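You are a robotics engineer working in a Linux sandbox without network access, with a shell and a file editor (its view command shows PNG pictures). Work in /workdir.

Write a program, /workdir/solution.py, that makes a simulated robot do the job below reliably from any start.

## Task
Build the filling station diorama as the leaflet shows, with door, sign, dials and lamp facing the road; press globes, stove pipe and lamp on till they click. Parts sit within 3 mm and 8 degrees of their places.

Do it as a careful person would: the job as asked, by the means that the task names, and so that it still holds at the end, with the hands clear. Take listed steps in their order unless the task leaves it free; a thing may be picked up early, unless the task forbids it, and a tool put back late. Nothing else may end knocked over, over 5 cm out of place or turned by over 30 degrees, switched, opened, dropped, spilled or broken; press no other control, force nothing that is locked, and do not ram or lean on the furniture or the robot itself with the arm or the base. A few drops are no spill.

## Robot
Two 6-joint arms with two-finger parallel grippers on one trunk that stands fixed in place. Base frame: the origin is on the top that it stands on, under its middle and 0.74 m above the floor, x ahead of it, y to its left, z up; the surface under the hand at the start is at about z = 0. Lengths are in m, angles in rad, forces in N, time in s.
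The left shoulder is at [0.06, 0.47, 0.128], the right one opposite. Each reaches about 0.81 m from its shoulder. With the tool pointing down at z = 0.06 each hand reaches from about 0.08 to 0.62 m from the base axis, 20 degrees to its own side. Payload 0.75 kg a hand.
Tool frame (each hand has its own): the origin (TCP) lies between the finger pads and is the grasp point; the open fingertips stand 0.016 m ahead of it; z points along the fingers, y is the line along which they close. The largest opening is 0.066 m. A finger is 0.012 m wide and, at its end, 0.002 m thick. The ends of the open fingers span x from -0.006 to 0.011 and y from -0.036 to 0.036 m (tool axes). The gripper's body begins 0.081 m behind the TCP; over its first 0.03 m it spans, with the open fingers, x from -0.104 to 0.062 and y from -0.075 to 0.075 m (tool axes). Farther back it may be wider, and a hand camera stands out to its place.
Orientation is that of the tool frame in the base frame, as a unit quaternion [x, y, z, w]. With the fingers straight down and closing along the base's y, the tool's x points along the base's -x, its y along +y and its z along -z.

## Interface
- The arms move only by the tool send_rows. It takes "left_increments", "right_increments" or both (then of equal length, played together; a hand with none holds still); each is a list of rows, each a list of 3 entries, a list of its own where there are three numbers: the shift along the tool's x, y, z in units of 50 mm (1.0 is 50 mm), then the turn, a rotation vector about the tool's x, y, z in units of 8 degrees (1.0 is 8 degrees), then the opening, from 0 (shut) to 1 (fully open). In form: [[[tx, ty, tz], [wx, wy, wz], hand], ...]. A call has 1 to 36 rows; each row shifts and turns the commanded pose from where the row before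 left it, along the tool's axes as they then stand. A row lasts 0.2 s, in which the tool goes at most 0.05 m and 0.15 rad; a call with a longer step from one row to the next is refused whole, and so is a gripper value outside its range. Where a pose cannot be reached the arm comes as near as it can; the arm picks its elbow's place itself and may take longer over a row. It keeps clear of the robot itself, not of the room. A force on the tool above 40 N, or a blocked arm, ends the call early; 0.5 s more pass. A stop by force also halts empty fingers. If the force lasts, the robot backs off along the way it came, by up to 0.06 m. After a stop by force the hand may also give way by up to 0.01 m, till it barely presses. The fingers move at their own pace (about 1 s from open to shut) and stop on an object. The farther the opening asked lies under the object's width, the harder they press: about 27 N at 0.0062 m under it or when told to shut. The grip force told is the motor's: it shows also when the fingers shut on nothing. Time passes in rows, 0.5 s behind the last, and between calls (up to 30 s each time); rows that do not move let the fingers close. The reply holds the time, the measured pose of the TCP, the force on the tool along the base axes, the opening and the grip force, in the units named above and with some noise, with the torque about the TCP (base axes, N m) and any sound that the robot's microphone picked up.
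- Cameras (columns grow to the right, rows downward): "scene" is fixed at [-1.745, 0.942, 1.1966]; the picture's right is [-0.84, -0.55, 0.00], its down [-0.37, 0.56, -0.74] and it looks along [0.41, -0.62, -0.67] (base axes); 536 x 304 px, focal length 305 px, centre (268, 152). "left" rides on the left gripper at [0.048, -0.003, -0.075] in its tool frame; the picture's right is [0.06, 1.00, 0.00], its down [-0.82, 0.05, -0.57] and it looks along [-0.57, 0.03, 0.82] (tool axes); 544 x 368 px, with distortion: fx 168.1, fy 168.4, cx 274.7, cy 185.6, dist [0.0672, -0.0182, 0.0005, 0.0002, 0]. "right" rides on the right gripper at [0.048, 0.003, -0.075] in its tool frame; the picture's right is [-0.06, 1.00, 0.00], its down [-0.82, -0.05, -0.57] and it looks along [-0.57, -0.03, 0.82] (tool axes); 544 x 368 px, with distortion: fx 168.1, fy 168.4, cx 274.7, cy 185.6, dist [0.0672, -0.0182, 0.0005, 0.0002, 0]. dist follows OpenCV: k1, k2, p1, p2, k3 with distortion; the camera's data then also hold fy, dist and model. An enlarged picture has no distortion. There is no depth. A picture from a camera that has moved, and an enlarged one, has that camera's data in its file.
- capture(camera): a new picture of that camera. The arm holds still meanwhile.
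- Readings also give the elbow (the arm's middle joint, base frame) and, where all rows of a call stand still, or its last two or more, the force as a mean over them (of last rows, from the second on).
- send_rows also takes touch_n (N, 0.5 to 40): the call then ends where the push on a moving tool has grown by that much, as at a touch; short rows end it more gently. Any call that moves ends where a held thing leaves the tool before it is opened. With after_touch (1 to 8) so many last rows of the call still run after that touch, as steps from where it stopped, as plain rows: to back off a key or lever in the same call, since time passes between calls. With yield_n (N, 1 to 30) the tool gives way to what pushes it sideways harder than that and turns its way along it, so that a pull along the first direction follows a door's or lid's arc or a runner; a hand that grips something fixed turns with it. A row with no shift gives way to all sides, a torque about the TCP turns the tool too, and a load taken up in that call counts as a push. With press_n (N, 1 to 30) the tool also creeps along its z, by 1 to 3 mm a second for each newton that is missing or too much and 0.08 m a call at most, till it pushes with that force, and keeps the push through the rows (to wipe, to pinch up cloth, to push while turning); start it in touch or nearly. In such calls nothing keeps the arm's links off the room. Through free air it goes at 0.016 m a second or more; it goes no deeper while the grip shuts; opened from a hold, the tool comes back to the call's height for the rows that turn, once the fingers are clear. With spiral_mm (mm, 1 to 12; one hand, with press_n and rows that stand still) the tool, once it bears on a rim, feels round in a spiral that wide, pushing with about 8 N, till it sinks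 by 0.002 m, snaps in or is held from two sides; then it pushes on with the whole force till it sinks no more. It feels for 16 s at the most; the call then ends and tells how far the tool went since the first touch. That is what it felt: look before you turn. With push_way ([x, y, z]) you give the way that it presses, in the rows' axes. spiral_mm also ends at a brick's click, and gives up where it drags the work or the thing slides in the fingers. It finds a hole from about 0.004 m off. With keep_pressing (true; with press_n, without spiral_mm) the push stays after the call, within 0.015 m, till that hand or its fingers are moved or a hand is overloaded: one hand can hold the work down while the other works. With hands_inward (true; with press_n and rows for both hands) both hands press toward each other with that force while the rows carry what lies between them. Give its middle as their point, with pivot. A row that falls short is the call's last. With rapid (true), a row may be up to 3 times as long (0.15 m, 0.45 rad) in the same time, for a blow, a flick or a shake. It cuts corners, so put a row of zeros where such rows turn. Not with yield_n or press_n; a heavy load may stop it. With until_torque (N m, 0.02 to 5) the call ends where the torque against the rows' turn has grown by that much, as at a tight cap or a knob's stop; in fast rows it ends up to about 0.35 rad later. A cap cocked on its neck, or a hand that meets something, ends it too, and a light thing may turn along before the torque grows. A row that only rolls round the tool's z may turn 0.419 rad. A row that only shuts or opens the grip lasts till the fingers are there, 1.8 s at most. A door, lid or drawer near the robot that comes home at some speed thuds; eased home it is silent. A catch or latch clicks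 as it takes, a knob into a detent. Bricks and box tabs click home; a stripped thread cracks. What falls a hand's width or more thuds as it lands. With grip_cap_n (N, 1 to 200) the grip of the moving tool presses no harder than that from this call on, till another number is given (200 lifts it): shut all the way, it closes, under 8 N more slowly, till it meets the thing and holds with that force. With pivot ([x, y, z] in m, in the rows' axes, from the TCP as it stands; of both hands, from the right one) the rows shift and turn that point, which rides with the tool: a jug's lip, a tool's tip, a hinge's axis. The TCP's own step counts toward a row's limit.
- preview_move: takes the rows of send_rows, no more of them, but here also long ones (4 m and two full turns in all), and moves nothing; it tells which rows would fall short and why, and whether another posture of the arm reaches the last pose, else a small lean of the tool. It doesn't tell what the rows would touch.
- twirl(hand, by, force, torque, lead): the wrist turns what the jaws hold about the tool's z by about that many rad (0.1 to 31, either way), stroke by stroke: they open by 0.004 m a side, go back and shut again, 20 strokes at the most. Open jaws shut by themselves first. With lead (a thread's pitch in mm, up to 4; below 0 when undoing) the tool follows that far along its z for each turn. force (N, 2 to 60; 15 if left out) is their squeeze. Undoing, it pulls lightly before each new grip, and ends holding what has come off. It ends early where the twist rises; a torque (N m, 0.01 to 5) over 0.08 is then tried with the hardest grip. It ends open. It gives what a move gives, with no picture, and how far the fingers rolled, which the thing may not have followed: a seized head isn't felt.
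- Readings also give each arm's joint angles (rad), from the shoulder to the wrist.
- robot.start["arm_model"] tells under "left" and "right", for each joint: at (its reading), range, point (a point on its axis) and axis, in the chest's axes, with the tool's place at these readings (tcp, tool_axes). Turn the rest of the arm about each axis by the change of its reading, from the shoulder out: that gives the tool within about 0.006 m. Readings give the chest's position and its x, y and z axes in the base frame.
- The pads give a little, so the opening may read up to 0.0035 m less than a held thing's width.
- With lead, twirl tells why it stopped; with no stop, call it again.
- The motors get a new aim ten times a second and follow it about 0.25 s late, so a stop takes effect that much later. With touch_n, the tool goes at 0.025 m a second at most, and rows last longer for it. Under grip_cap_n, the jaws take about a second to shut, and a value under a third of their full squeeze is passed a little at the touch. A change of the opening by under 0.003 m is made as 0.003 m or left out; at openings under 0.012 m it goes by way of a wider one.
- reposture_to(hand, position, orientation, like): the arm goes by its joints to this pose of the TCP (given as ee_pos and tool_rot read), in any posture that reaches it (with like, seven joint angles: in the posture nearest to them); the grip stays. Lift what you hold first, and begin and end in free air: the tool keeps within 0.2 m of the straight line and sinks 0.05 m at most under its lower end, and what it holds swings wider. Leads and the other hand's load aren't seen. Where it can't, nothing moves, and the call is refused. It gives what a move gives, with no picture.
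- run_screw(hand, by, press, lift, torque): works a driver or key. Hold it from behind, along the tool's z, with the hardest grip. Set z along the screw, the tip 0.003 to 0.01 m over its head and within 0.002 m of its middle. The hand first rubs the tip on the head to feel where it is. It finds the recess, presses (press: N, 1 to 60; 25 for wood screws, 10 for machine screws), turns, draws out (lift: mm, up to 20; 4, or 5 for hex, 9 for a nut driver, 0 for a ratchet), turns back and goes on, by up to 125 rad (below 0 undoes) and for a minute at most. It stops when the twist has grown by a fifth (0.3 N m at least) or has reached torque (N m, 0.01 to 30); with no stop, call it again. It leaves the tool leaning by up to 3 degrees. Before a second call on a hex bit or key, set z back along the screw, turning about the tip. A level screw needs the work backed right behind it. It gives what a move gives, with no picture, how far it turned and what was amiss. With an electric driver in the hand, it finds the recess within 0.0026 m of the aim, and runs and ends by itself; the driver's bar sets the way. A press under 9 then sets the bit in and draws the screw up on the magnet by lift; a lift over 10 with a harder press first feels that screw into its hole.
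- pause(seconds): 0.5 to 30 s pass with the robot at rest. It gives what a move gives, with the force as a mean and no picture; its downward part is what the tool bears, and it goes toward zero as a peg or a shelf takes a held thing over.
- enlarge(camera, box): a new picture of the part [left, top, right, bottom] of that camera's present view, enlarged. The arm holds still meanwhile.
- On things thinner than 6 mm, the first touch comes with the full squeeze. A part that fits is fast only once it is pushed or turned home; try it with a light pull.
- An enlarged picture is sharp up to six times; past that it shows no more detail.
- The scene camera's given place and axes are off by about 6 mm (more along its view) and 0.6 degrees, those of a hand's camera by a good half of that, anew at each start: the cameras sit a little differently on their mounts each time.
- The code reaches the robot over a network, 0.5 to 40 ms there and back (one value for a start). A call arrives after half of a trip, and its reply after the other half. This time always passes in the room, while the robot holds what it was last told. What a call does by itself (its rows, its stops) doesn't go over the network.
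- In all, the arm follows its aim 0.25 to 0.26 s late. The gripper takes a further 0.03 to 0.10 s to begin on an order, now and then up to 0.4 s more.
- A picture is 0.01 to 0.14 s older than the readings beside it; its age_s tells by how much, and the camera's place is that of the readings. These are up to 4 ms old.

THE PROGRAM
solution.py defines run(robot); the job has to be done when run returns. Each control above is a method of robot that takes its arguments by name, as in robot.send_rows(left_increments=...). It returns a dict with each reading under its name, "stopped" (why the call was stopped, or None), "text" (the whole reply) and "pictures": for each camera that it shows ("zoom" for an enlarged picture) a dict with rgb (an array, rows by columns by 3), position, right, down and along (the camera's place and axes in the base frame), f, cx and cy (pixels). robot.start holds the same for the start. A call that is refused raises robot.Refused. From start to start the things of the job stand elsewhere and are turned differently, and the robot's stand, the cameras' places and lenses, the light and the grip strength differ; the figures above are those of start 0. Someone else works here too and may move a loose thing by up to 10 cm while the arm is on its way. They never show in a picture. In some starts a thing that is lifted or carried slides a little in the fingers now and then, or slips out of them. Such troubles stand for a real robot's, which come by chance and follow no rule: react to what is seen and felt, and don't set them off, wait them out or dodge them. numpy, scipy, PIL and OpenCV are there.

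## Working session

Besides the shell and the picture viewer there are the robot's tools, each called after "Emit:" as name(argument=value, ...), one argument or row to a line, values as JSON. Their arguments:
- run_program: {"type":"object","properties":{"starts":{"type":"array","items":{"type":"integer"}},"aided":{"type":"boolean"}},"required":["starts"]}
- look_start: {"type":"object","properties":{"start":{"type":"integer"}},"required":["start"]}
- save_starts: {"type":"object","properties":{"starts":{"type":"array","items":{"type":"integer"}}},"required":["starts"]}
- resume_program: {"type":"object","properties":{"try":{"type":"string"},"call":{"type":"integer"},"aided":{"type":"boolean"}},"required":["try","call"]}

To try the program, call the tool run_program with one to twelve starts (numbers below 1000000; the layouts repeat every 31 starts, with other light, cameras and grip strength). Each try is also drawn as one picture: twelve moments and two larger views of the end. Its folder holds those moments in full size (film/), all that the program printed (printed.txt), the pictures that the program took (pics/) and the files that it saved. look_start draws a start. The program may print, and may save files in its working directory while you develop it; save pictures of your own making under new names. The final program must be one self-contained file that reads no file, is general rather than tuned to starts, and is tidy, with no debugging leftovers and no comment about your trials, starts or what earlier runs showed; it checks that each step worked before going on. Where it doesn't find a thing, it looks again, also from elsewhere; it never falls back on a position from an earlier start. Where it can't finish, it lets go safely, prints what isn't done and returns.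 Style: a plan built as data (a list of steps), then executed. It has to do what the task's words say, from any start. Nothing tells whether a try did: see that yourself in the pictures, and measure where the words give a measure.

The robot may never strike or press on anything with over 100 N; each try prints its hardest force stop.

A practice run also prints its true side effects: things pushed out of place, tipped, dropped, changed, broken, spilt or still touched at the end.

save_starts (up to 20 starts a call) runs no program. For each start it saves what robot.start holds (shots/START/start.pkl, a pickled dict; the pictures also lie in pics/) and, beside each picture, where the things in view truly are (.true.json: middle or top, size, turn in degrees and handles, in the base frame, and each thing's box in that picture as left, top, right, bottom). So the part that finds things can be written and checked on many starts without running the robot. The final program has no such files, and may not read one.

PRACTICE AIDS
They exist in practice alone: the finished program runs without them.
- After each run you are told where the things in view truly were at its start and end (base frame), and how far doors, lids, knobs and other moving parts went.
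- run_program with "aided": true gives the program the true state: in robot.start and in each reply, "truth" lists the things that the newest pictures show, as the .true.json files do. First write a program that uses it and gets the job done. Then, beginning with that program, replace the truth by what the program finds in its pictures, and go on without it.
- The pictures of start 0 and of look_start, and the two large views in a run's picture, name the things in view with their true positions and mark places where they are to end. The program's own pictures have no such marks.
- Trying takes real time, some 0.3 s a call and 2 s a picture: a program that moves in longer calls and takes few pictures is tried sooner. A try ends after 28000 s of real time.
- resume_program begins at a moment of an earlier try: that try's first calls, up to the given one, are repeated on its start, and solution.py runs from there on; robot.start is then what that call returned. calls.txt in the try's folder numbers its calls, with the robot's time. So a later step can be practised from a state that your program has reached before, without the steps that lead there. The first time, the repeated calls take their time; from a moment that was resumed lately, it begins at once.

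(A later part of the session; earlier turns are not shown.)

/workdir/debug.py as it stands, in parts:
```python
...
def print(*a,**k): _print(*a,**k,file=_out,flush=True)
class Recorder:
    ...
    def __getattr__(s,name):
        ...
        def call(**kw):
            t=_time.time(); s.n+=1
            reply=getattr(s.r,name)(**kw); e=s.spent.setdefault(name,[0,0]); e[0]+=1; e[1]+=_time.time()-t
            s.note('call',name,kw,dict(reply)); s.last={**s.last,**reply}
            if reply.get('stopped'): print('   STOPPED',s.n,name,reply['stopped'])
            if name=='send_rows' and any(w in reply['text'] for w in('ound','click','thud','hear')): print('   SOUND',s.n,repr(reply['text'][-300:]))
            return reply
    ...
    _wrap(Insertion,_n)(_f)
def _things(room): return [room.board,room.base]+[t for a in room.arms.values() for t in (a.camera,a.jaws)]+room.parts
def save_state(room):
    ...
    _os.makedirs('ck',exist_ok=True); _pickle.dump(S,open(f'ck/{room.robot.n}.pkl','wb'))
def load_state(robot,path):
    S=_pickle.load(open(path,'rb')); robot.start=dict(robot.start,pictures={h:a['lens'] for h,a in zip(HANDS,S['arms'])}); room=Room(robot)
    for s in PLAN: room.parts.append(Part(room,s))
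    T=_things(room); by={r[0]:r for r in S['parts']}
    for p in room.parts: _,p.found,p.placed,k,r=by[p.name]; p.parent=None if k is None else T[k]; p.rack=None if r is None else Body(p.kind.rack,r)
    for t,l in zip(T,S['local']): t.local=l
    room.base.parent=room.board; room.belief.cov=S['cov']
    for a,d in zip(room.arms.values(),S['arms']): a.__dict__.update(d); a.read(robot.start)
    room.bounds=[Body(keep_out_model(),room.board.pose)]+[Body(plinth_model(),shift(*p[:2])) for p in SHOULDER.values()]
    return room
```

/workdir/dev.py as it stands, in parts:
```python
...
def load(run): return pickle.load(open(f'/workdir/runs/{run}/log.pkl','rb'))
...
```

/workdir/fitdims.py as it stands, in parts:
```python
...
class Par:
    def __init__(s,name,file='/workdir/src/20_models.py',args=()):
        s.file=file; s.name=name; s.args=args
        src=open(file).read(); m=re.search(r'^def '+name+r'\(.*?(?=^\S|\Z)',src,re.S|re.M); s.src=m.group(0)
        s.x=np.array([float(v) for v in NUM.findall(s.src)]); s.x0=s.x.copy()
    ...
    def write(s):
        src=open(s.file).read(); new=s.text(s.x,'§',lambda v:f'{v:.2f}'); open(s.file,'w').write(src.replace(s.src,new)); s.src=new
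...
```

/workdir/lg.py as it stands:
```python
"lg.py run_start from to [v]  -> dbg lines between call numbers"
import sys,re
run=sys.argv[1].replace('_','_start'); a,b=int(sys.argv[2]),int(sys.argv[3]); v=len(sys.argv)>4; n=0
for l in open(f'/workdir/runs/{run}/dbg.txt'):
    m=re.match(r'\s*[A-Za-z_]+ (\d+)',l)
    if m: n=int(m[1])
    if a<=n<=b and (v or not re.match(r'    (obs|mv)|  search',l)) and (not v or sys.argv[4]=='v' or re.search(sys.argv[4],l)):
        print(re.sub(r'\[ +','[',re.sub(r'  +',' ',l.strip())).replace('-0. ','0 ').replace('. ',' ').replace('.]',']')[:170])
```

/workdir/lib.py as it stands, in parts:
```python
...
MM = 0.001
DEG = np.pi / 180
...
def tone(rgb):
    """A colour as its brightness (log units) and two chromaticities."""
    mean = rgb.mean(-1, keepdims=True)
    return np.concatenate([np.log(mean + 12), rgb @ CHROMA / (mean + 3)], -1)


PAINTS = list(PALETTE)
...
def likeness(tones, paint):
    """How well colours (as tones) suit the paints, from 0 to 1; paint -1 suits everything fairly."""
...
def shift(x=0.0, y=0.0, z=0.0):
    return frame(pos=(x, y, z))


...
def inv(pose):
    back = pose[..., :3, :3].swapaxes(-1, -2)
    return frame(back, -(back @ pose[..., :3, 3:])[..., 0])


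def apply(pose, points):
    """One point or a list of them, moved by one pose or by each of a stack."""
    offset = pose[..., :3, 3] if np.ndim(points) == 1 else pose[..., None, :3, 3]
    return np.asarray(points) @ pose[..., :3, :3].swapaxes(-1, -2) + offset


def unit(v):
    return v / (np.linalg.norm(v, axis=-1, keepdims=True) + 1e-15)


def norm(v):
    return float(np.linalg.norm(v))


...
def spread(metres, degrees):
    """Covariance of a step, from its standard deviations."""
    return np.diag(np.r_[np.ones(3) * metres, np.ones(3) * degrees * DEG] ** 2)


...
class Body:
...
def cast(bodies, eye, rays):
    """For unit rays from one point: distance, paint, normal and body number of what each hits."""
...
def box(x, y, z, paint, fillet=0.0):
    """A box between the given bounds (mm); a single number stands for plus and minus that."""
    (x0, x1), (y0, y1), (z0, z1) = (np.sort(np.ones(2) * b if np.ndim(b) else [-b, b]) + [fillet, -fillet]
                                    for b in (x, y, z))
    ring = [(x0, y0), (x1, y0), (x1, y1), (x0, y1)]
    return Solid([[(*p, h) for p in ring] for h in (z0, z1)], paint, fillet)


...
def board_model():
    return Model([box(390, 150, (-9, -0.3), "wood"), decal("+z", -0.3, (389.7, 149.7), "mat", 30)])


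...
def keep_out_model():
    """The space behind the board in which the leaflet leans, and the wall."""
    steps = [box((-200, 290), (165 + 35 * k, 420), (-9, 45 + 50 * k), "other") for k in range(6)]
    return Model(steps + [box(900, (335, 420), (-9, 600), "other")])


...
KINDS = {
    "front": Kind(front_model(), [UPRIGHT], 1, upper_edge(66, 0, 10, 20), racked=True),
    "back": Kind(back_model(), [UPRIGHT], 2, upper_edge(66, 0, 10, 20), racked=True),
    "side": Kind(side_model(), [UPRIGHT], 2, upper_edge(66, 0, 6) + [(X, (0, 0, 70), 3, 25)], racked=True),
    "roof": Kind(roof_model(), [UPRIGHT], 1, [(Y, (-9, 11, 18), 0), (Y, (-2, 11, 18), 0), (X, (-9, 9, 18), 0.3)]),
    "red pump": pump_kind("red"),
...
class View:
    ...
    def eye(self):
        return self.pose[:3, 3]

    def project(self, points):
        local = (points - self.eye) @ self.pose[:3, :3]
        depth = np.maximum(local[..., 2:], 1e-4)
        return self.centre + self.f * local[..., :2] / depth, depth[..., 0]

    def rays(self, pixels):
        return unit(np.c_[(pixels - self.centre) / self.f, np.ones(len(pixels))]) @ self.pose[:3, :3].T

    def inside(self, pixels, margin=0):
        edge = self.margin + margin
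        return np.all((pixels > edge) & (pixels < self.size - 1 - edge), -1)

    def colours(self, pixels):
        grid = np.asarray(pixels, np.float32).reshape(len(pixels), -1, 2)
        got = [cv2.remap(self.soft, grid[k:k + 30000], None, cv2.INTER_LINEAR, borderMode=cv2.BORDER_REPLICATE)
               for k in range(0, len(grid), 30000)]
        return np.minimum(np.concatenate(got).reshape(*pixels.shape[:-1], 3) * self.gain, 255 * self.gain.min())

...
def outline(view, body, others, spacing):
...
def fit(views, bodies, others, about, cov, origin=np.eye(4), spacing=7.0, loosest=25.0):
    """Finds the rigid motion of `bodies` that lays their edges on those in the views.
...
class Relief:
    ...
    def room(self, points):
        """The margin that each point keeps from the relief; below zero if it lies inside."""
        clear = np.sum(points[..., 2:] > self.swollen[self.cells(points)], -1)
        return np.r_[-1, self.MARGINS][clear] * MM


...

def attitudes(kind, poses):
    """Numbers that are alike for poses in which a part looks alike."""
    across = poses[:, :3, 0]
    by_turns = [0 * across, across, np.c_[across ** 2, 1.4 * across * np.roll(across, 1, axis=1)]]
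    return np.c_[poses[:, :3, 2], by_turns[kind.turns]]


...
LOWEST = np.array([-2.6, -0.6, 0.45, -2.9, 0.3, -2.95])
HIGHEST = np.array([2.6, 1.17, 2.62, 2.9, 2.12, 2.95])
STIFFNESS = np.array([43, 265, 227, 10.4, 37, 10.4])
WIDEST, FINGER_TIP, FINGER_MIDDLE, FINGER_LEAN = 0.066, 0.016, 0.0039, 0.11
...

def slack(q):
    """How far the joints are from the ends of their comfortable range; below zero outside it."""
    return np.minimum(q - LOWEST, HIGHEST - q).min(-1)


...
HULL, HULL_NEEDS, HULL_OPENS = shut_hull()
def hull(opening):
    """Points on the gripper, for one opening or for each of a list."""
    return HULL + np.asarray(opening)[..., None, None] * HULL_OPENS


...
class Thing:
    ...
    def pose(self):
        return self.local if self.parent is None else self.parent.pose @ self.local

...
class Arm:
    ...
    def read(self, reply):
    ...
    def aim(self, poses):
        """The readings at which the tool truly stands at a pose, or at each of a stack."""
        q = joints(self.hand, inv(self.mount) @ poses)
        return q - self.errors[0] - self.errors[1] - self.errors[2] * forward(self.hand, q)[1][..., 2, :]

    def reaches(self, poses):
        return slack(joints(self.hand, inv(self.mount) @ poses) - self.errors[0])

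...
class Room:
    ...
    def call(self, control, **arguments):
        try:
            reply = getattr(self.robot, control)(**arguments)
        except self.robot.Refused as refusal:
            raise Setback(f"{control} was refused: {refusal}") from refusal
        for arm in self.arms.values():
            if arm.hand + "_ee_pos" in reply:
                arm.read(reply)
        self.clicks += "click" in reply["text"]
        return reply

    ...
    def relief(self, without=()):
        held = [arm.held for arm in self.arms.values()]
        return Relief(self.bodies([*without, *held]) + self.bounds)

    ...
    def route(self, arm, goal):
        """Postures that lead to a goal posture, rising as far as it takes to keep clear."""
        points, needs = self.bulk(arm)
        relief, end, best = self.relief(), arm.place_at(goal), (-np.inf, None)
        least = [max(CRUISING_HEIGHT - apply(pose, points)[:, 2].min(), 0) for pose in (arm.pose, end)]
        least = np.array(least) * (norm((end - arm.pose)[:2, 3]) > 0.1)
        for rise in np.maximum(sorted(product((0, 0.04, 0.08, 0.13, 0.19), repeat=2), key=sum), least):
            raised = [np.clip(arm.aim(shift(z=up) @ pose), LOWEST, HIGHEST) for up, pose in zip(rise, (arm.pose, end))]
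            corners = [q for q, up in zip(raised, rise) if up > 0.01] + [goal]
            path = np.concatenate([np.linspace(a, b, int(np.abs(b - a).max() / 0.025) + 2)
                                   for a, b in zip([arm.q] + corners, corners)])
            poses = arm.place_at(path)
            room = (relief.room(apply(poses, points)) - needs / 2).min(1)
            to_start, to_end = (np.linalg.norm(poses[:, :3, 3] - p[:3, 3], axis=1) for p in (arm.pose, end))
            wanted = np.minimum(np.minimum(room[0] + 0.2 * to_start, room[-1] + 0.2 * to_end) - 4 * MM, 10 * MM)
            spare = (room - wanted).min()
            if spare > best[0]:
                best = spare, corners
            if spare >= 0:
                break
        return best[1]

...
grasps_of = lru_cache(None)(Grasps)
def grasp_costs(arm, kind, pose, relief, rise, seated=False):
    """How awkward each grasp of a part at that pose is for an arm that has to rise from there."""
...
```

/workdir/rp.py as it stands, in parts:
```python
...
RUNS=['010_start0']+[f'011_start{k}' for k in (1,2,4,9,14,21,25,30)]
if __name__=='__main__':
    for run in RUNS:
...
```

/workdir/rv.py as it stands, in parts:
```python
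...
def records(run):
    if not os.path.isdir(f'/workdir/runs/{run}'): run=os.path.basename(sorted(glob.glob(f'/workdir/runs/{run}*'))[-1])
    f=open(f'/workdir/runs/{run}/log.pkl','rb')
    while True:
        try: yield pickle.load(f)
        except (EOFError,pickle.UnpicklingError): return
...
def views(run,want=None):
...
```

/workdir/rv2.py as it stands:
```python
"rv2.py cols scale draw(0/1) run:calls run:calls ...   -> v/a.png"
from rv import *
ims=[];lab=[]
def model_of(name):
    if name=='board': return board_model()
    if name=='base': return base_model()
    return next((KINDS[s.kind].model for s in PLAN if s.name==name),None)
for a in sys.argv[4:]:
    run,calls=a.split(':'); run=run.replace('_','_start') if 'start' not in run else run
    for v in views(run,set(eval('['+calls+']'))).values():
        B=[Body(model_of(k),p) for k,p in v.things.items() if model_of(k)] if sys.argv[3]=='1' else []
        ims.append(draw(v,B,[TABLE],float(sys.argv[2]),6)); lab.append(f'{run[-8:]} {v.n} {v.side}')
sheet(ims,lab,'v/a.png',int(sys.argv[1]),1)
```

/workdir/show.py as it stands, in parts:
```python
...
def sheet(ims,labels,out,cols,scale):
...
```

View /workdir/v/a.png

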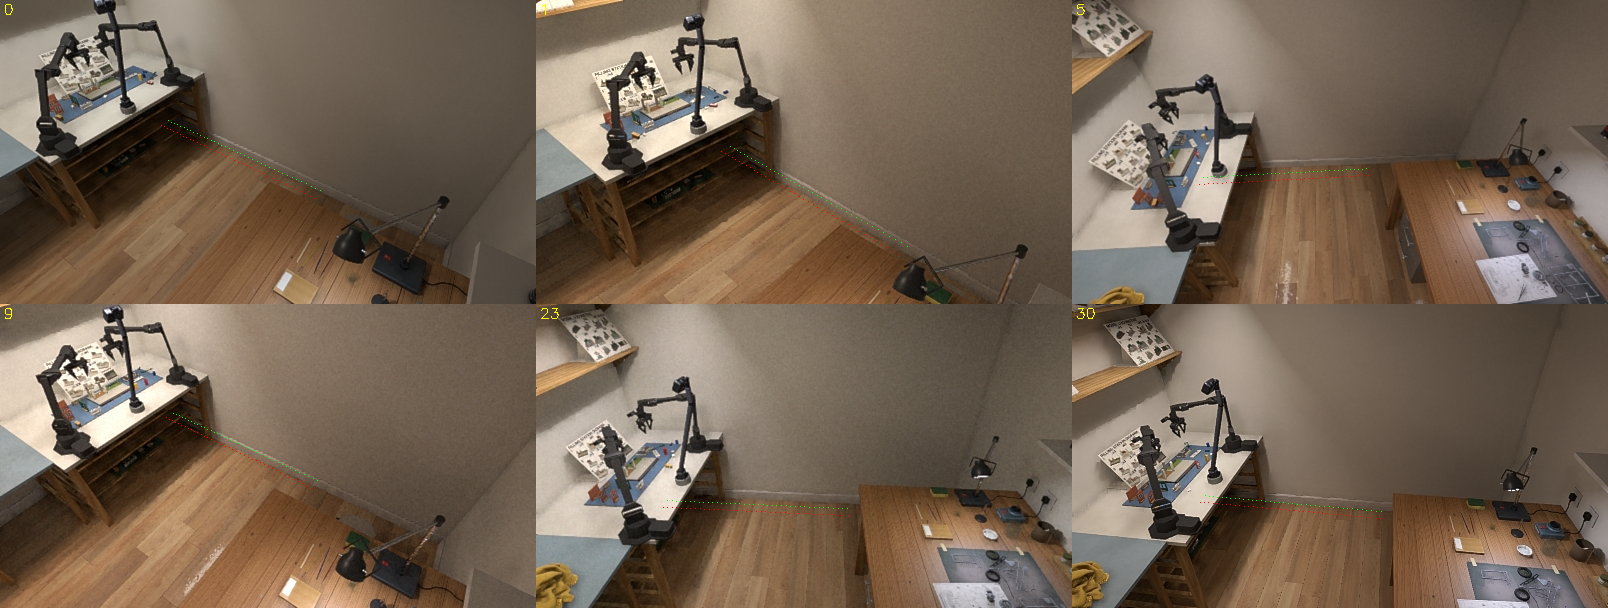

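```bash
cd /workdir && python - <<'EOF'
def sub(path, old, new, count=1):
    s=open(path).read(); assert old in s, (path, old); open(path,'w').write(s.replace(old,new,count))
sub('src/40_kin.py','[43, 265, 227, 10.4, 37, 10.4]','[70, 255, 250, 55, 105, 11]')
sub('src/40_kin.py','''def slack(q):
    """How far the joints are from the ends of their comfortable range; below zero outside it."""
    return np.minimum(q - LOWEST, HIGHEST - q).min(-1)
''','''def least_angles(q):
    """The lower ends of the joints' ranges. Turned aside, the upper arm may lean back less: a wall may be near."""
    return LOWEST + np.clip(0.38 * (np.abs(q[..., :1]) - 0.7), 0, 0.21) * np.eye(6)[1]


def slack(q):
    """How far the joints are from the ends of their comfortable range; below zero outside it."""
    return np.minimum(q - least_angles(q), HIGHEST - q).min(-1)
''')
sub('src/55_room.py','''            raised = [np.clip(arm.aim(shift(z=up) @ pose), LOWEST, HIGHEST) for up, pose in zip(rise, (arm.pose, end))]
''','''            raised = arm.aim(np.array([shift(z=up) @ pose for up, pose in zip(rise, (arm.pose, end))]))
            raised = np.clip(raised, least_angles(raised), HIGHEST)
''')
sub('src/20_models.py','''leans, and the wall."""''','''leans, and the walls."""''')
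sub('src/20_models.py','''(-9, 600), "other")])''','''(-9, 600), "other"), box((620, 700), 600, (-9, 600), "other")])''')
sub('src/55_room.py','''self.clicks += "click" in reply["text"]''','''self.clicks += any(sound in str(reply.get("heard")) for sound in ("snap", "click"))''')
sub('debug.py','''repr(reply['text'][-300:])''','''reply.get('heard')''')
EOF
cat > st.py <<'EOF'
"offline: room=state('015_0',call)"
from rp import *
import lib
_src=open('/workdir/debug.py').read(); _g=dict(vars(lib),_pickle=pickle)
exec(_src[_src.index('def _things'):],_g)
class Stub:
    class Refused(Exception): pass
def state(run,n):
    run=run.replace('_','_start'); r=Stub(); last={}
    for x in records(run):
        if x[0]>n: break
        if x[1]=='start': last=dict(x[2])
        if x[1]=='call': last.update(x[4])
    r.start=last; return _g['load_state'](r,f'/workdir/runs/{run}/ck/{n}.pkl')
def why(room,p,pose,seated=False,rise=.03):
    g=grasps_of(p.kind); rel=room.relief([p])
    for arm in room.arms.values():
        T=(pose@g.poses); ok=(np.arccos(np.clip(-T[...,2,2],-1,1))<73*DEG)&(abs(T[...,2,1])<.4); num,_=np.nonzero(ok); T=T[ok]
        r0=arm.reaches(T); rm=(rel.room(apply(T,hull(g.openings[num])))-HULL_NEEDS).min(1); c=grasp_costs(arm,p.kind,pose,rel,rise,seated)
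        print(' ',arm.hand,'attitude',len(T),'reach',(r0>0).sum(),'max %.2f'%r0.max(),'room',(rm>=0).sum(),'both',((r0>0)&(rm>=0)).sum(),'final',np.isfinite(c).sum())
if __name__=='__main__':
  for a in sys.argv[1:]:
    run,n,name=a.split(':'); room=state(run,int(n)); p=next(p for p in room.parts if name in p.name)
    print(a,(p.middle*1e3).round(),'axis',p.pose[:3,2].round(2),'board',(room.board.middle*1e3).round()); why(room,p,p.pose); why(room,p,p.seat,True,p.step.depth*MM+.015)
EOF
python - <<'EOF'
import pickle
S=pickle.load(open('/workdir/shots/0/start.pkl','rb')); m=S['arm_model']['left']
print([ (j['range']) for j in (m['joints'] if 'joints' in m else m)])
EOF
python st.py 015_0:554:lamp 015_1:399:sign 015_9:400:fence
```

```text
015_0:554:lamp [ 212. -410.   12.] axis [-0.36  0.93 -0.02] board [363. -59.   4.]
  left attitude 541 reach 0 max -0.25 room 0 both 0 final 0
  right attitude 541 reach 338 max 0.39 room 0 both 0 final 0
  left attitude 1189 reach 113 max 0.22 room 528 both 0 final 0
  right attitude 1189 reach 919 max 0.81 room 528 both 472 final 437
015_1:399:sign [132. 409.  15.] axis [ 0. -0.  1.] board [356.   2.   4.]
  left attitude 450 reach 48 max 0.13 room 0 both 0 final 0
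  right attitude 450 reach 0 max -0.25 room 0 both 0 final 0
  left attitude 450 reach 265 max 0.77 room 447 both 262 final 240
  right attitude 450 reach 171 max 0.60 room 447 both 171 final 161
015_9:400:fence [ 141. -442.   20.] axis [0.02 0.   1.  ] board [315.  -2.   4.]
  left attitude 900 reach 0 max -0.25 room 0 both 0 final 0
  right attitude 900 reach 110 max 0.15 room 0 both 0 final 0
  left attitude 900 reach 318 max 0.44 room 494 both 6 final 4
  right attitude 900 reach 628 max 0.68 room 494 both 494 final 484Traceback (most recent call last):
  File "<stdin>", line 3, in <module>
TypeError: string indices must be integers, not 'str'
```

```bash
cd /workdir && python - <<'EOF'
import pickle
S=pickle.load(open('/workdir/shots/0/start.pkl','rb')); m=S['arm_model']['left']
print({k:(v if k=='range' else None) for k,v in m.items()})
EOF
python lg.py 015_9 514 545 'confirm|plan|Set'; grep -h -B1 "confirm.*globe" runs/015_start{0,1,9}/dbg.txt | grep -v '^--' | grep confirm | cut -c1-140;  grep "search 29 .*glob" runs/015_start{0,1,9}/dbg.txt | cut -c10-200
```

```text
{'at': None, 'range': [[-3.05433, 3.05433], [-1.81514, 1.22173], [0.0, 0.0], [0.03491, 3.10669], [-3.05433, 3.05433], [-1.8326, 2.19911], [-3.05433, 3.05433]], 'point': None, 'axis': None, 'slides': None, 'tcp': None, 'tool_axes': None}
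plan 514 t630 lamp right 11.1 tilt 33 az 64 cam up > tilt 60 az 102 cam lo final [0 0 30] w13 d12
confirm 517 t642 lamp 0.49/0.58 0.03/-0.61 0.52/0.72 moved [19.1 -7.4 2.9 55.1 162.5 13.9]
plan 517 t642 lamp right 30.5 tilt 24 az 76 cam up > tilt 72 az -30 cam lo station [0 0 30] w13 d12
confirm 519 t648 lamp 0.52/0.67 0.04/-0.74 0.51/0.69 moved [-0.7 -0.1 0.8 5 5.6 -0.4]
confirm 521 t649 lamp 0.51/0.68 0.41/0.40 0.04/-0.77 0.06/-0.43 0.50/0.56 0.63/0.57 moved [-20.5 7.9 -1.5 57.3 162.9 20.2]
plan 521 t649 lamp right 13.3 tilt 28 az 78 cam up > tilt 66 az 87 cam lo final [0 0 30] w13 d12
confirm 523 t651 lamp 0.45/0.61 0.05/-0.58 0.50/0.70 moved [20.5 -6.8 -5.3 -56.2 -157.7 -22.8]
plan 523 t651 lamp right 23.7 tilt 35 az 68 cam up > tilt 66 az 135 cam lo station [0 0 30] w13 d12
confirm 525 t656 lamp 0.51/0.73 0.04/-0.71 0.51/0.73 moved [0.4 -0.2 -0.3 -1.1 0.3 0.7]
confirm 527 t658 lamp 0.51/0.73 0.37/0.36 0.04/-0.53 0.09/-0.49 0.50/0.59 0.52/0.59 moved [-20.1 7.4 -4.4 54.6 155.9 23 ]
Setback: it is not clear how the lamp lies.
plan 529 t661 lamp right 10.8 tilt 36 az 73 cam up > tilt 60 az 87 cam lo final [0 0 30] w13 d12
confirm 531 t662 lamp 0.50/0.60 0.04/-0.59 0.50/0.71 moved [20.4 -5.9 -5.8 -54.6 -155.3 -23.1]
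plan 531 t662 lamp right 25.6 tilt 58 az 69 cam lo > tilt 42 az -135 cam up station [0 0 30] w13 d12
confirm 534 t678 lamp 0.19/0.04 0.07/-0.55 0.62/0.35 moved [-21.3 8.8 0.3 58 164.6 20.3]
plan 534 t678 lamp right 26.5 tilt 22 az 60 cam up > tilt 72 az 105 cam lo station [0 0 30] w13 d12
confirm 537 t695 lamp 0.53/0.61 0.07/-0.59 0.52/0.68 moved [-1.3 -0.6 0.6 0 -11 -1.6]
confirm 539 t696 lamp 0.53/0.61 0.65/0.60 0.08/-0.58 0.10/-0.41 0.54/0.61 0.65/0.60 moved [-0.2 0.1 0.4 0.2 4.3 1.5]
  confirm 557 t805 red pump's globe 0.01/-0.96 0.17/-0.66 moved [0. 0. 0. 0. 0. 0.]
  confirm 570 t829 red pump's globe 0.46/0.41 0.45/0.41 moved [ 1.8 -0.2  1.8  0.4 -0.5  0.3]
  confirm 572 t831 red pump's globe 0.46/0.39 0.49/0.38 0.47/0.40 0.48/0.37 moved [-0.3  0.9 -0.2  6.9 -1.   2.1]
  confirm 656 t926 red pump's globe 0.18/0.45 0.46/0.47 moved [ -0.1   3.4  -0.1 -75.2 -49.9 -85.4]
  confirm 658 t932 red pump's globe 0.52/0.50 0.54/0.49 moved [-0.5 -2.  -0.   1.5  0.5  1.8]
  confirm 660 t934 red pump's globe 0.54/0.49 0.48/0.43 0.48/0.51 0.53/0.58 moved [-1.4 -1.3 -0.6  1.3 -0.4 -1.6]
  confirm 671 t955 yellow pump's globe 0.72/0.64 0.72/0.64 moved [6.1 4.5 1.5 0.5 0.3 1.8]
  confirm 673 t957 yellow pump's globe 0.73/0.63 0.75/0.66 0.73/0.63 0.75/0.66 moved [ 0.4  0.4 -0.3 -0.  -0.2 -0.4]
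  confirm 992 t1247 yellow pump's globe 0.05/-0.04 0.09/0.15 moved [ 0. -0.  0.  0.  0.  0.]
  confirm 1004 t1276 yellow pump's globe 0.25/-0.00 0.31/0.07 moved [-0.  0.  0.  0.  0.  0.]
  confirm 1044 t1349 yellow pump's globe 0.66/0.02 0.67/0.02 moved [-0.1  3.7  1.8 -1.3  0.  -0.8]
  confirm 1046 t1351 yellow pump's globe 0.68/0.02 0.31/0.05 0.68/0.02 0.32/0.05 moved [ 0.6 -0.5  0.1  1.5  0.7  0.4]
  confirm 630 t808 red pump's globe 0.59/0.65 0.60/0.65 moved [ 0.   0.4  1.4  1.6  0.  -0.5]
  confirm 632 t810 red pump's globe 0.61/0.65 0.65/0.65 0.61/0.65 0.65/0.65 moved [-0.6  0.4 -0.4 -0.7  0.1  0. ]
  confirm 642 t827 red pump's globe 0.29/0.35 0.10/0.65 moved [ 0.9  1.5 -1.3  0.4  0.2  1.6]
  confirm 644 t829 red pump's globe 0.29/0.34 0.34/0.13 0.09/0.62 0.21/0.71 moved [-0.4 -0.2  0.4 -1.8  1.3 -3.3]
  confirm 658 t845 red pump's globe 0.12/0.49 0.25/0.54 moved [ -3.5  11.9  -1.6  -2.6  -0.5 148.7]
  confirm 661 t858 red pump's globe 0.10/-0.13 0.30/0.57 moved [  -9.   -21.7    3.1   -0.8   -1.7 -161.8]
  confirm 664 t870 red pump's globe 0.40/0.63 0.40/0.63 moved [-1.   0.2 -0.9  1.3 -1.5 -0.6]
  confirm 666 t872 red pump's globe 0.41/0.63 0.36/0.49 0.42/0.63 0.37/0.48 moved [-1.  -0.4  1.2 -5.4 -3.7  1.1]
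  confirm 674 t889 red pump's globe 0.43/0.43 0.41/0.45 moved [-0.5 -3.3 -1.3  5.3  4.5 -1.7]
  confirm 676 t891 red pump's globe 0.43/0.42 0.49/0.50 0.42/0.44 0.49/0.51 moved [-0.6 -0.2  0.6 -0.4  0.4 -0.1]
  confirm 684 t907 yellow pump's globe 0.03/-0.89 0.02/-0.65 moved [-0.  0.  0.  0.  0.  0.]
  confirm 725 t977 yellow pump's globe 0.09/-0.15 0.77/0.66 moved [ 9.6  8.4  2.7 -3.  -2.9 -0.8]
  confirm 727 t980 yellow pump's globe 0.77/0.66 0.77/0.66 moved [ 0.4  0.4  0.1 -1.  -0.2 -0.5]
  confirm 729 t982 yellow pump's globe 0.79/0.66 0.81/0.65 0.78/0.65 0.81/0.64 moved [ 0.  -1.1 -0.8  0.3  0.2  0.5]
start0/dbg.txt:  search 29 red pump's globe [340. 200.  19.] up0.2 e0.76 c0.59 | [260.  -4.  19.] up0.2 e0.57 c0.50 | [ 350. -326.   22.] up-1.0 e0.46 c-0.01
start0/dbg.txt:  search 29 yellow pump's globe [260.  -4.  19.] up0.2 e0.57 c0.50 | [ 350. -326.   22.] up-1.0 e0.46 c-0.01 | [ 354. -281.   22.] up-1.0 e0.46 c-0.00
start1/dbg.txt:  search 29 red pump's globe [184. 263.   9.] up0.2 e0.68 c0.01 | [ 326. -244.   22.] up-1.0 e0.45 c-0.00 | [590. 250.   9.] up0.2 e0.31 c0.07
start1/dbg.txt:  search 29 yellow pump's globe [ 319. -198.   18.] up0.2 e0.45 c-0.00 | [ 326. -244.   22.] up-1.0 e0.45 c-0.00 | [590. 250.   9.] up0.2 e0.31 c0.07
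start9/dbg.txt:  search 29 red pump's globe [243. 198.  19.] up0.2 e0.63 c0.60 | [ 299. -268.   18.] up0.2 e0.59 c-0.00 | [211. 233.  17.] up0.2 e0.23 c0.27
start9/dbg.txt:  search 29 yellow pump's globe [ 299. -268.   18.] up0.2 e0.59 c-0.00 | [ 299. -230.   18.] up0.2 e0.45 c-0.01 | [211. 233.  17.] up0.2 e0.23 c0.27
```

```bash
cd /workdir && python rv2.py 3 1 1 015_9:519,521,539 015_1:808,1044,1046 015_9:632,644,666 && echo ok
```

```text
ok
```

View /workdir/v/a.png

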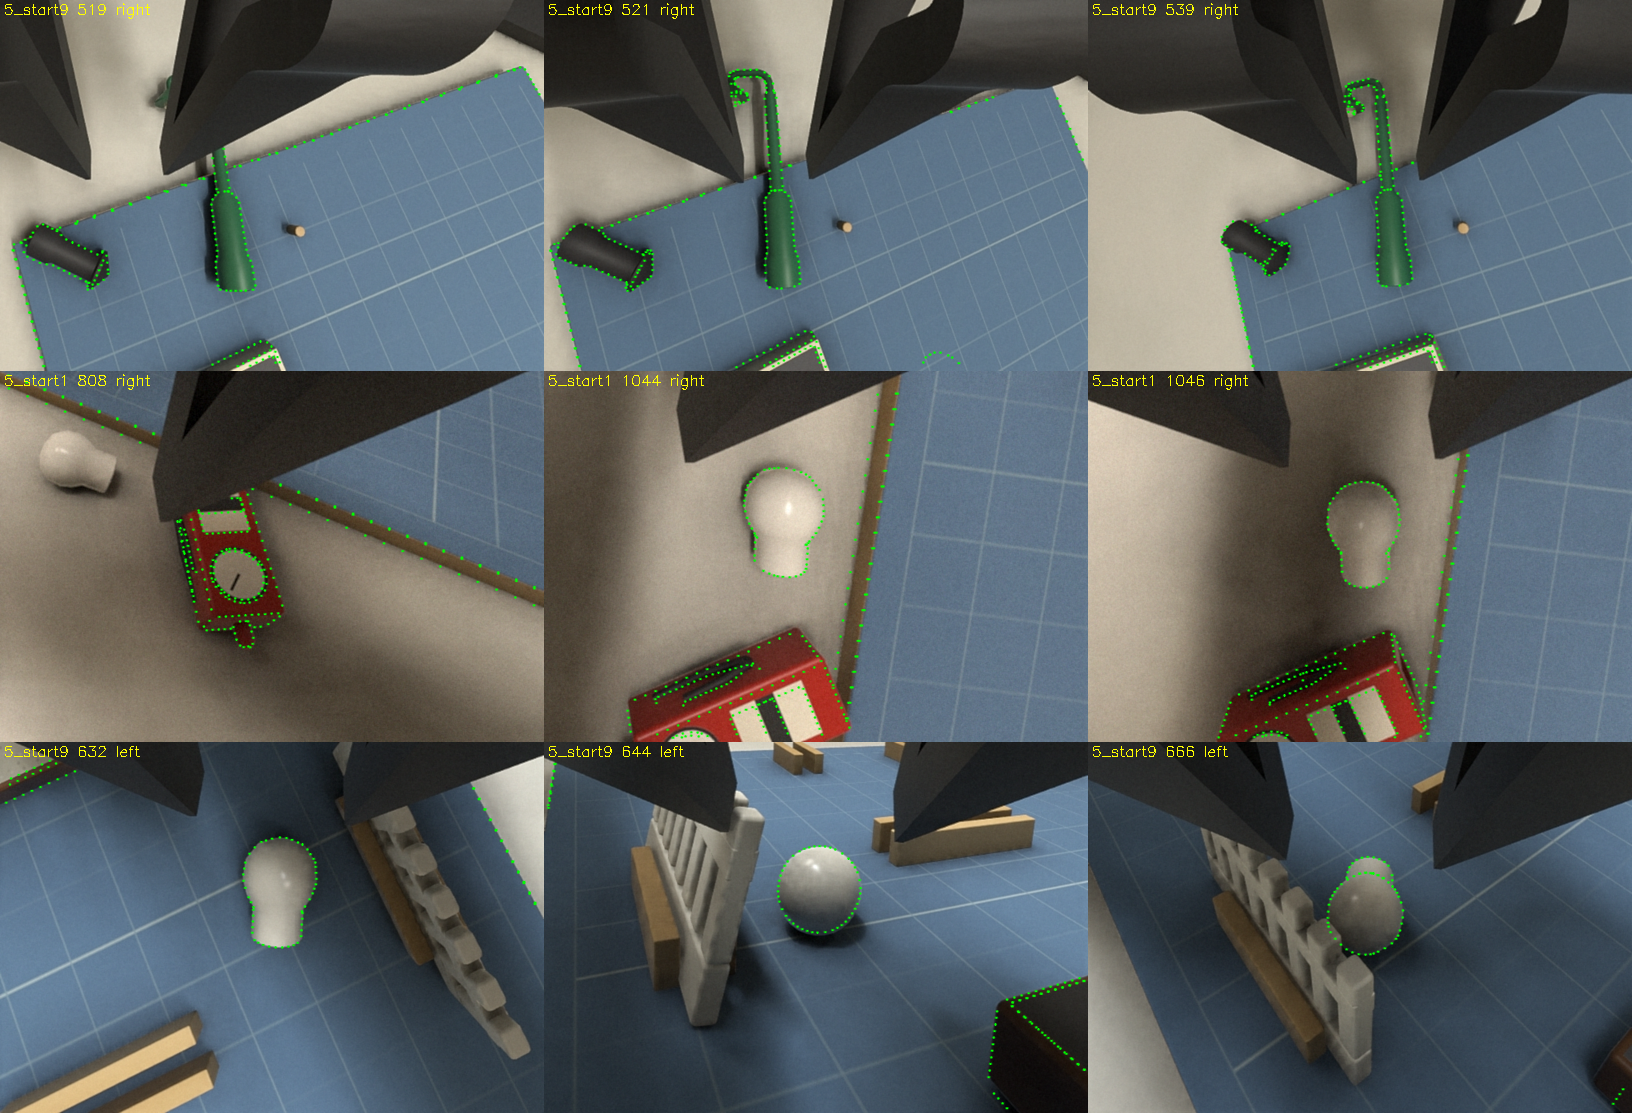

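```bash
cd /workdir && cat t14.py rp.py; ls -d runs/01[01]_* | tr '\n' ' '
```

```text
from rp import *
ORDER=['front','back','side','side','roof','red pump','yellow pump','drum','counter','island','lamp','fence','sign','pipe','globe','globe']
def test(run,use,show=None):
    room,V=pickle.load(open(f'v/{run}.pkl','rb')); st=int(run.split('start')[1]); W=true_board(st)@inv(room.board.pose)
    views=sum((V[k] for k in use),[]); known=room.bodies()+room.bounds; ground=Relief([room.board,room.base]); out=[]
    for k in ORDER:
        t=time.time(); clues=[Clues(v,known) for v in views]; t1=time.time()-t
        F=search(KINDS[k],clues,known,ground,TABLE_AREA,3); tr=[x for x in truth(st) if x['name']==TN[k]]
        err=lambda f:min([norm(apply(W@f.pose,KINDS[k].model.middle)-x['centre']) for x in tr] or [-1])*1000
        s=' | '.join(f'{err(f):5.1f} e{f.edges:.2f} c{f.colour:5.2f}' for f in F)
        if not F or err(F[0])>6 or show: print(st,k.ljust(11),s,f'  {t1:.1f} {time.time()-t:.1f}s')
        if F:
            known=known+[Body(KINDS[k].model,F[0].pose)]
            if KINDS[k].racked: known=known+[Body(KINDS[k].rack,F[0].pose)]
    return views,known
if __name__=='__main__':
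    for k in eval(sys.argv[1]): test(RUNS[k],sys.argv[2].split(','),len(sys.argv)>3)
"replay helpers"
from rv import *
class Replay:
    class Refused(Exception): pass
    def __init__(s,run):
        R=list(records(run)); s.start=R[0][2]; s.calls=[r for r in R if r[1]=='call']; s.n=0
    def __getattr__(s,name):
        if name.startswith('__'): raise AttributeError(name)
        def call(**kw):
            while s.calls[s.n][2]!=name: s.n+=1
            s.n+=1; return s.calls[s.n-1][4]
        return call
TN={'front':'shop front','back':'brick back wall','side':'brick side wall','sign':'garage sign','fence':'picket fence','roof':'flat roof','island':'pump island','red pump':'red petrol pump','yellow pump':'yellow petrol pump','drum':'oil drum','pipe':'stove pipe','lamp':'street lamp','globe':'pump globe','counter':'shop counter'}
def true_board(st):
    b=[t for t in truth(st%31) if t['name']=='brick back wall'][0]['centre']
    return shift(b[0]-.112,b[1]-.32,.009)@turn(Z,-np.pi/2)
def scanned(run):
    r=Replay(run); room=Room(r); V=dict(start=set_out(room),wide=[],zoom=[],park=[])
    for c in r.calls:
        if c[2]=='send_rows': room.call('send_rows')
        else:
            arm=room.arms[c[3]['camera']]; v=room.view(arm,list(c[4]['pictures'].values())[0]); room.orient(v); v.n=c[0]
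            V['park' if c[0]>27 else 'wide' if c[2]=='capture' else 'zoom'].append(v)
    room.robot=None
    return room,V
RUNS=['010_start0']+[f'011_start{k}' for k in (1,2,4,9,14,21,25,30)]
if __name__=='__main__':
    for run in RUNS:
        room,V=scanned(run); pickle.dump((room,V),open(f'v/{run}.pkl','wb'))
        print(run,(gap(room.base.pose,room.board.pose@shift(y=.01),room.base.middle)[[0,1,5]]*[1000,1000,57.3]).round(1))
runs/010_start0 runs/011_start1 runs/011_start14 runs/011_start2 runs/011_start21 runs/011_start25 runs/011_start30 runs/011_start4 runs/011_start9 
```

```bash
cd /workdir && cat > t28.py <<'EOF'
from st import *
V=views('015_start1',{808,1046}); 
for n,name in ((808,'red pump'),(1046,"yellow pump's globe")):
    v=V[n]; K=KINDS['globe' if 'globe' in name else name]; b=Body(K.model,v.things[name]); oth=[TABLE,Body(board_model(),v.things['board'])]
    f=fit([v],[b],oth,b.middle,spread(2*MM,3),spacing=5.); b=Body(K.model,f.move@b.pose)
    L=outline(v,b,oth,5.); px,_=v.project(apply(b.pose,L.points)); print(n,'gain',v.gain,'sup',f.support)
    for pair in np.unique(np.sort(L.paints,1),axis=0):
        m=(np.sort(L.paints,1)==pair).all(1); o=[]
        for k in pair:
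            sg=np.where(L.paints[m,1]==k,1,-1)[:,None]; c=v.colours(px[m]+3*sg*L.normals[m]); o.append(f'{PAINTS[k]} {np.median(c,0).round()} lk{np.median(likeness(tone(c),k)):.2f}')
        print('  ',m.sum(),*o)
# dowel
for run,n,px in (('015_start9',521,(846-544,228)),('015_start9',519,(299,231))):
    v=views(run,{n})[n]; r=v.rays(np.array([[543-px[0],367-px[1]]],float))[0]
    print(v.eye.round(3),r.round(3),[ (apply(inv(v.things['board']),v.eye+r*(z-v.eye[2])/r[2])*1e3).round() for z in (.009,.02)])
EOF
python t28.py; grep -i -h -o '"name": "[^"]*"' shots/*/pics/*.true.json | sort | uniq -c | sort -rn | tail -12
```

```text
808 gain [1.3873 1.5224 1.7085] sup 0.19712831351268817
   44 table [83. 76. 70.] lk0.25 red [94. 39. 31.] lk0.64
   19 table [85. 81. 76.] lk0.73 black [44. 37. 36.] lk0.31
   18 white [195. 188. 170.] lk0.51 red [132.  40.  29.] lk0.48
   43 white [176. 170. 159.] lk0.79 black [76. 37. 31.] lk0.00
   31 red [99. 51. 43.] lk0.74 red [99. 51. 43.] lk0.74
   51 red [115.  34.  26.] lk0.56 black [102.  96.  88.] lk0.22
   4 black [44. 42. 44.] lk0.92 black [44. 42. 44.] lk0.92
1046 gain [1.0676 1.157  1.2662] sup 0.34277215976053216
   60 table [66. 61. 54.] lk0.13 white [121. 117. 109.] lk0.78
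   3 white [123. 116. 107.] lk0.58 white [123. 116. 107.] lk0.58
[ 0.366 -0.401  0.162] [-0.313  0.295 -0.903] [array([348.,  18.,   0.]), array([352.,  22.,  11.])]
[ 0.395 -0.407  0.175] [-0.429  0.285 -0.857] [array([349.,  16.,   0.]), array([352.,  22.,  11.])]
     93 "name": "garage sign"
     93 "name": "flat roof"
     93 "name": "brick back wall"
     90 "name": "yellow petrol pump"
     90 "name": "street lamp"
     87 "name": "picket fence"
     87 "name": "oil drum"
     84 "name": "stove pipe"
     84 "name": "red petrol pump"
     39 "name": "diorama base"
     18 "name": "blue project board"
     12 "name": "diorama leaflet"
```

```bash
cd /workdir && cat > t29.py <<'EOF'
from st import *
ims=[]
for run in ('015_start0','015_start1','015_start30','015_start9'):
    V=views(run,set(range(0,30))); V=[v for v in V.values() if v.things]
    x,y=np.meshgrid(np.arange(130,400,1.),np.arange(155,-155,-1.)); best=np.zeros(x.shape); im=np.zeros(x.shape+(3,),np.uint8)
    for v in V:
        P=apply(v.things['board'],np.c_[x.ravel(),y.ravel(),0*x.ravel()]*MM); px,d=v.project(P)
        hid=cast(v.hand,v.eye,unit(P-v.eye))[3]>=0
        w=(v.inside(px)*~hid*v.f/np.linalg.norm(P-v.eye,axis=1)*(-unit(P-v.eye)[:,2])**2).reshape(x.shape)
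        c=v.colours(px.reshape(*x.shape,2)); m=w>best; im[m]=np.clip(c[m],0,255); best=np.maximum(best,w)
    cv2.circle(im,(352-130,155-22),8,(255,255,0),1); ims.append(im[:,:,::-1].copy())
sheet(ims,[0,1,30,9],'v/a.png',4,1.3)
EOF
python t29.py && echo ok
```

```text
ok
```

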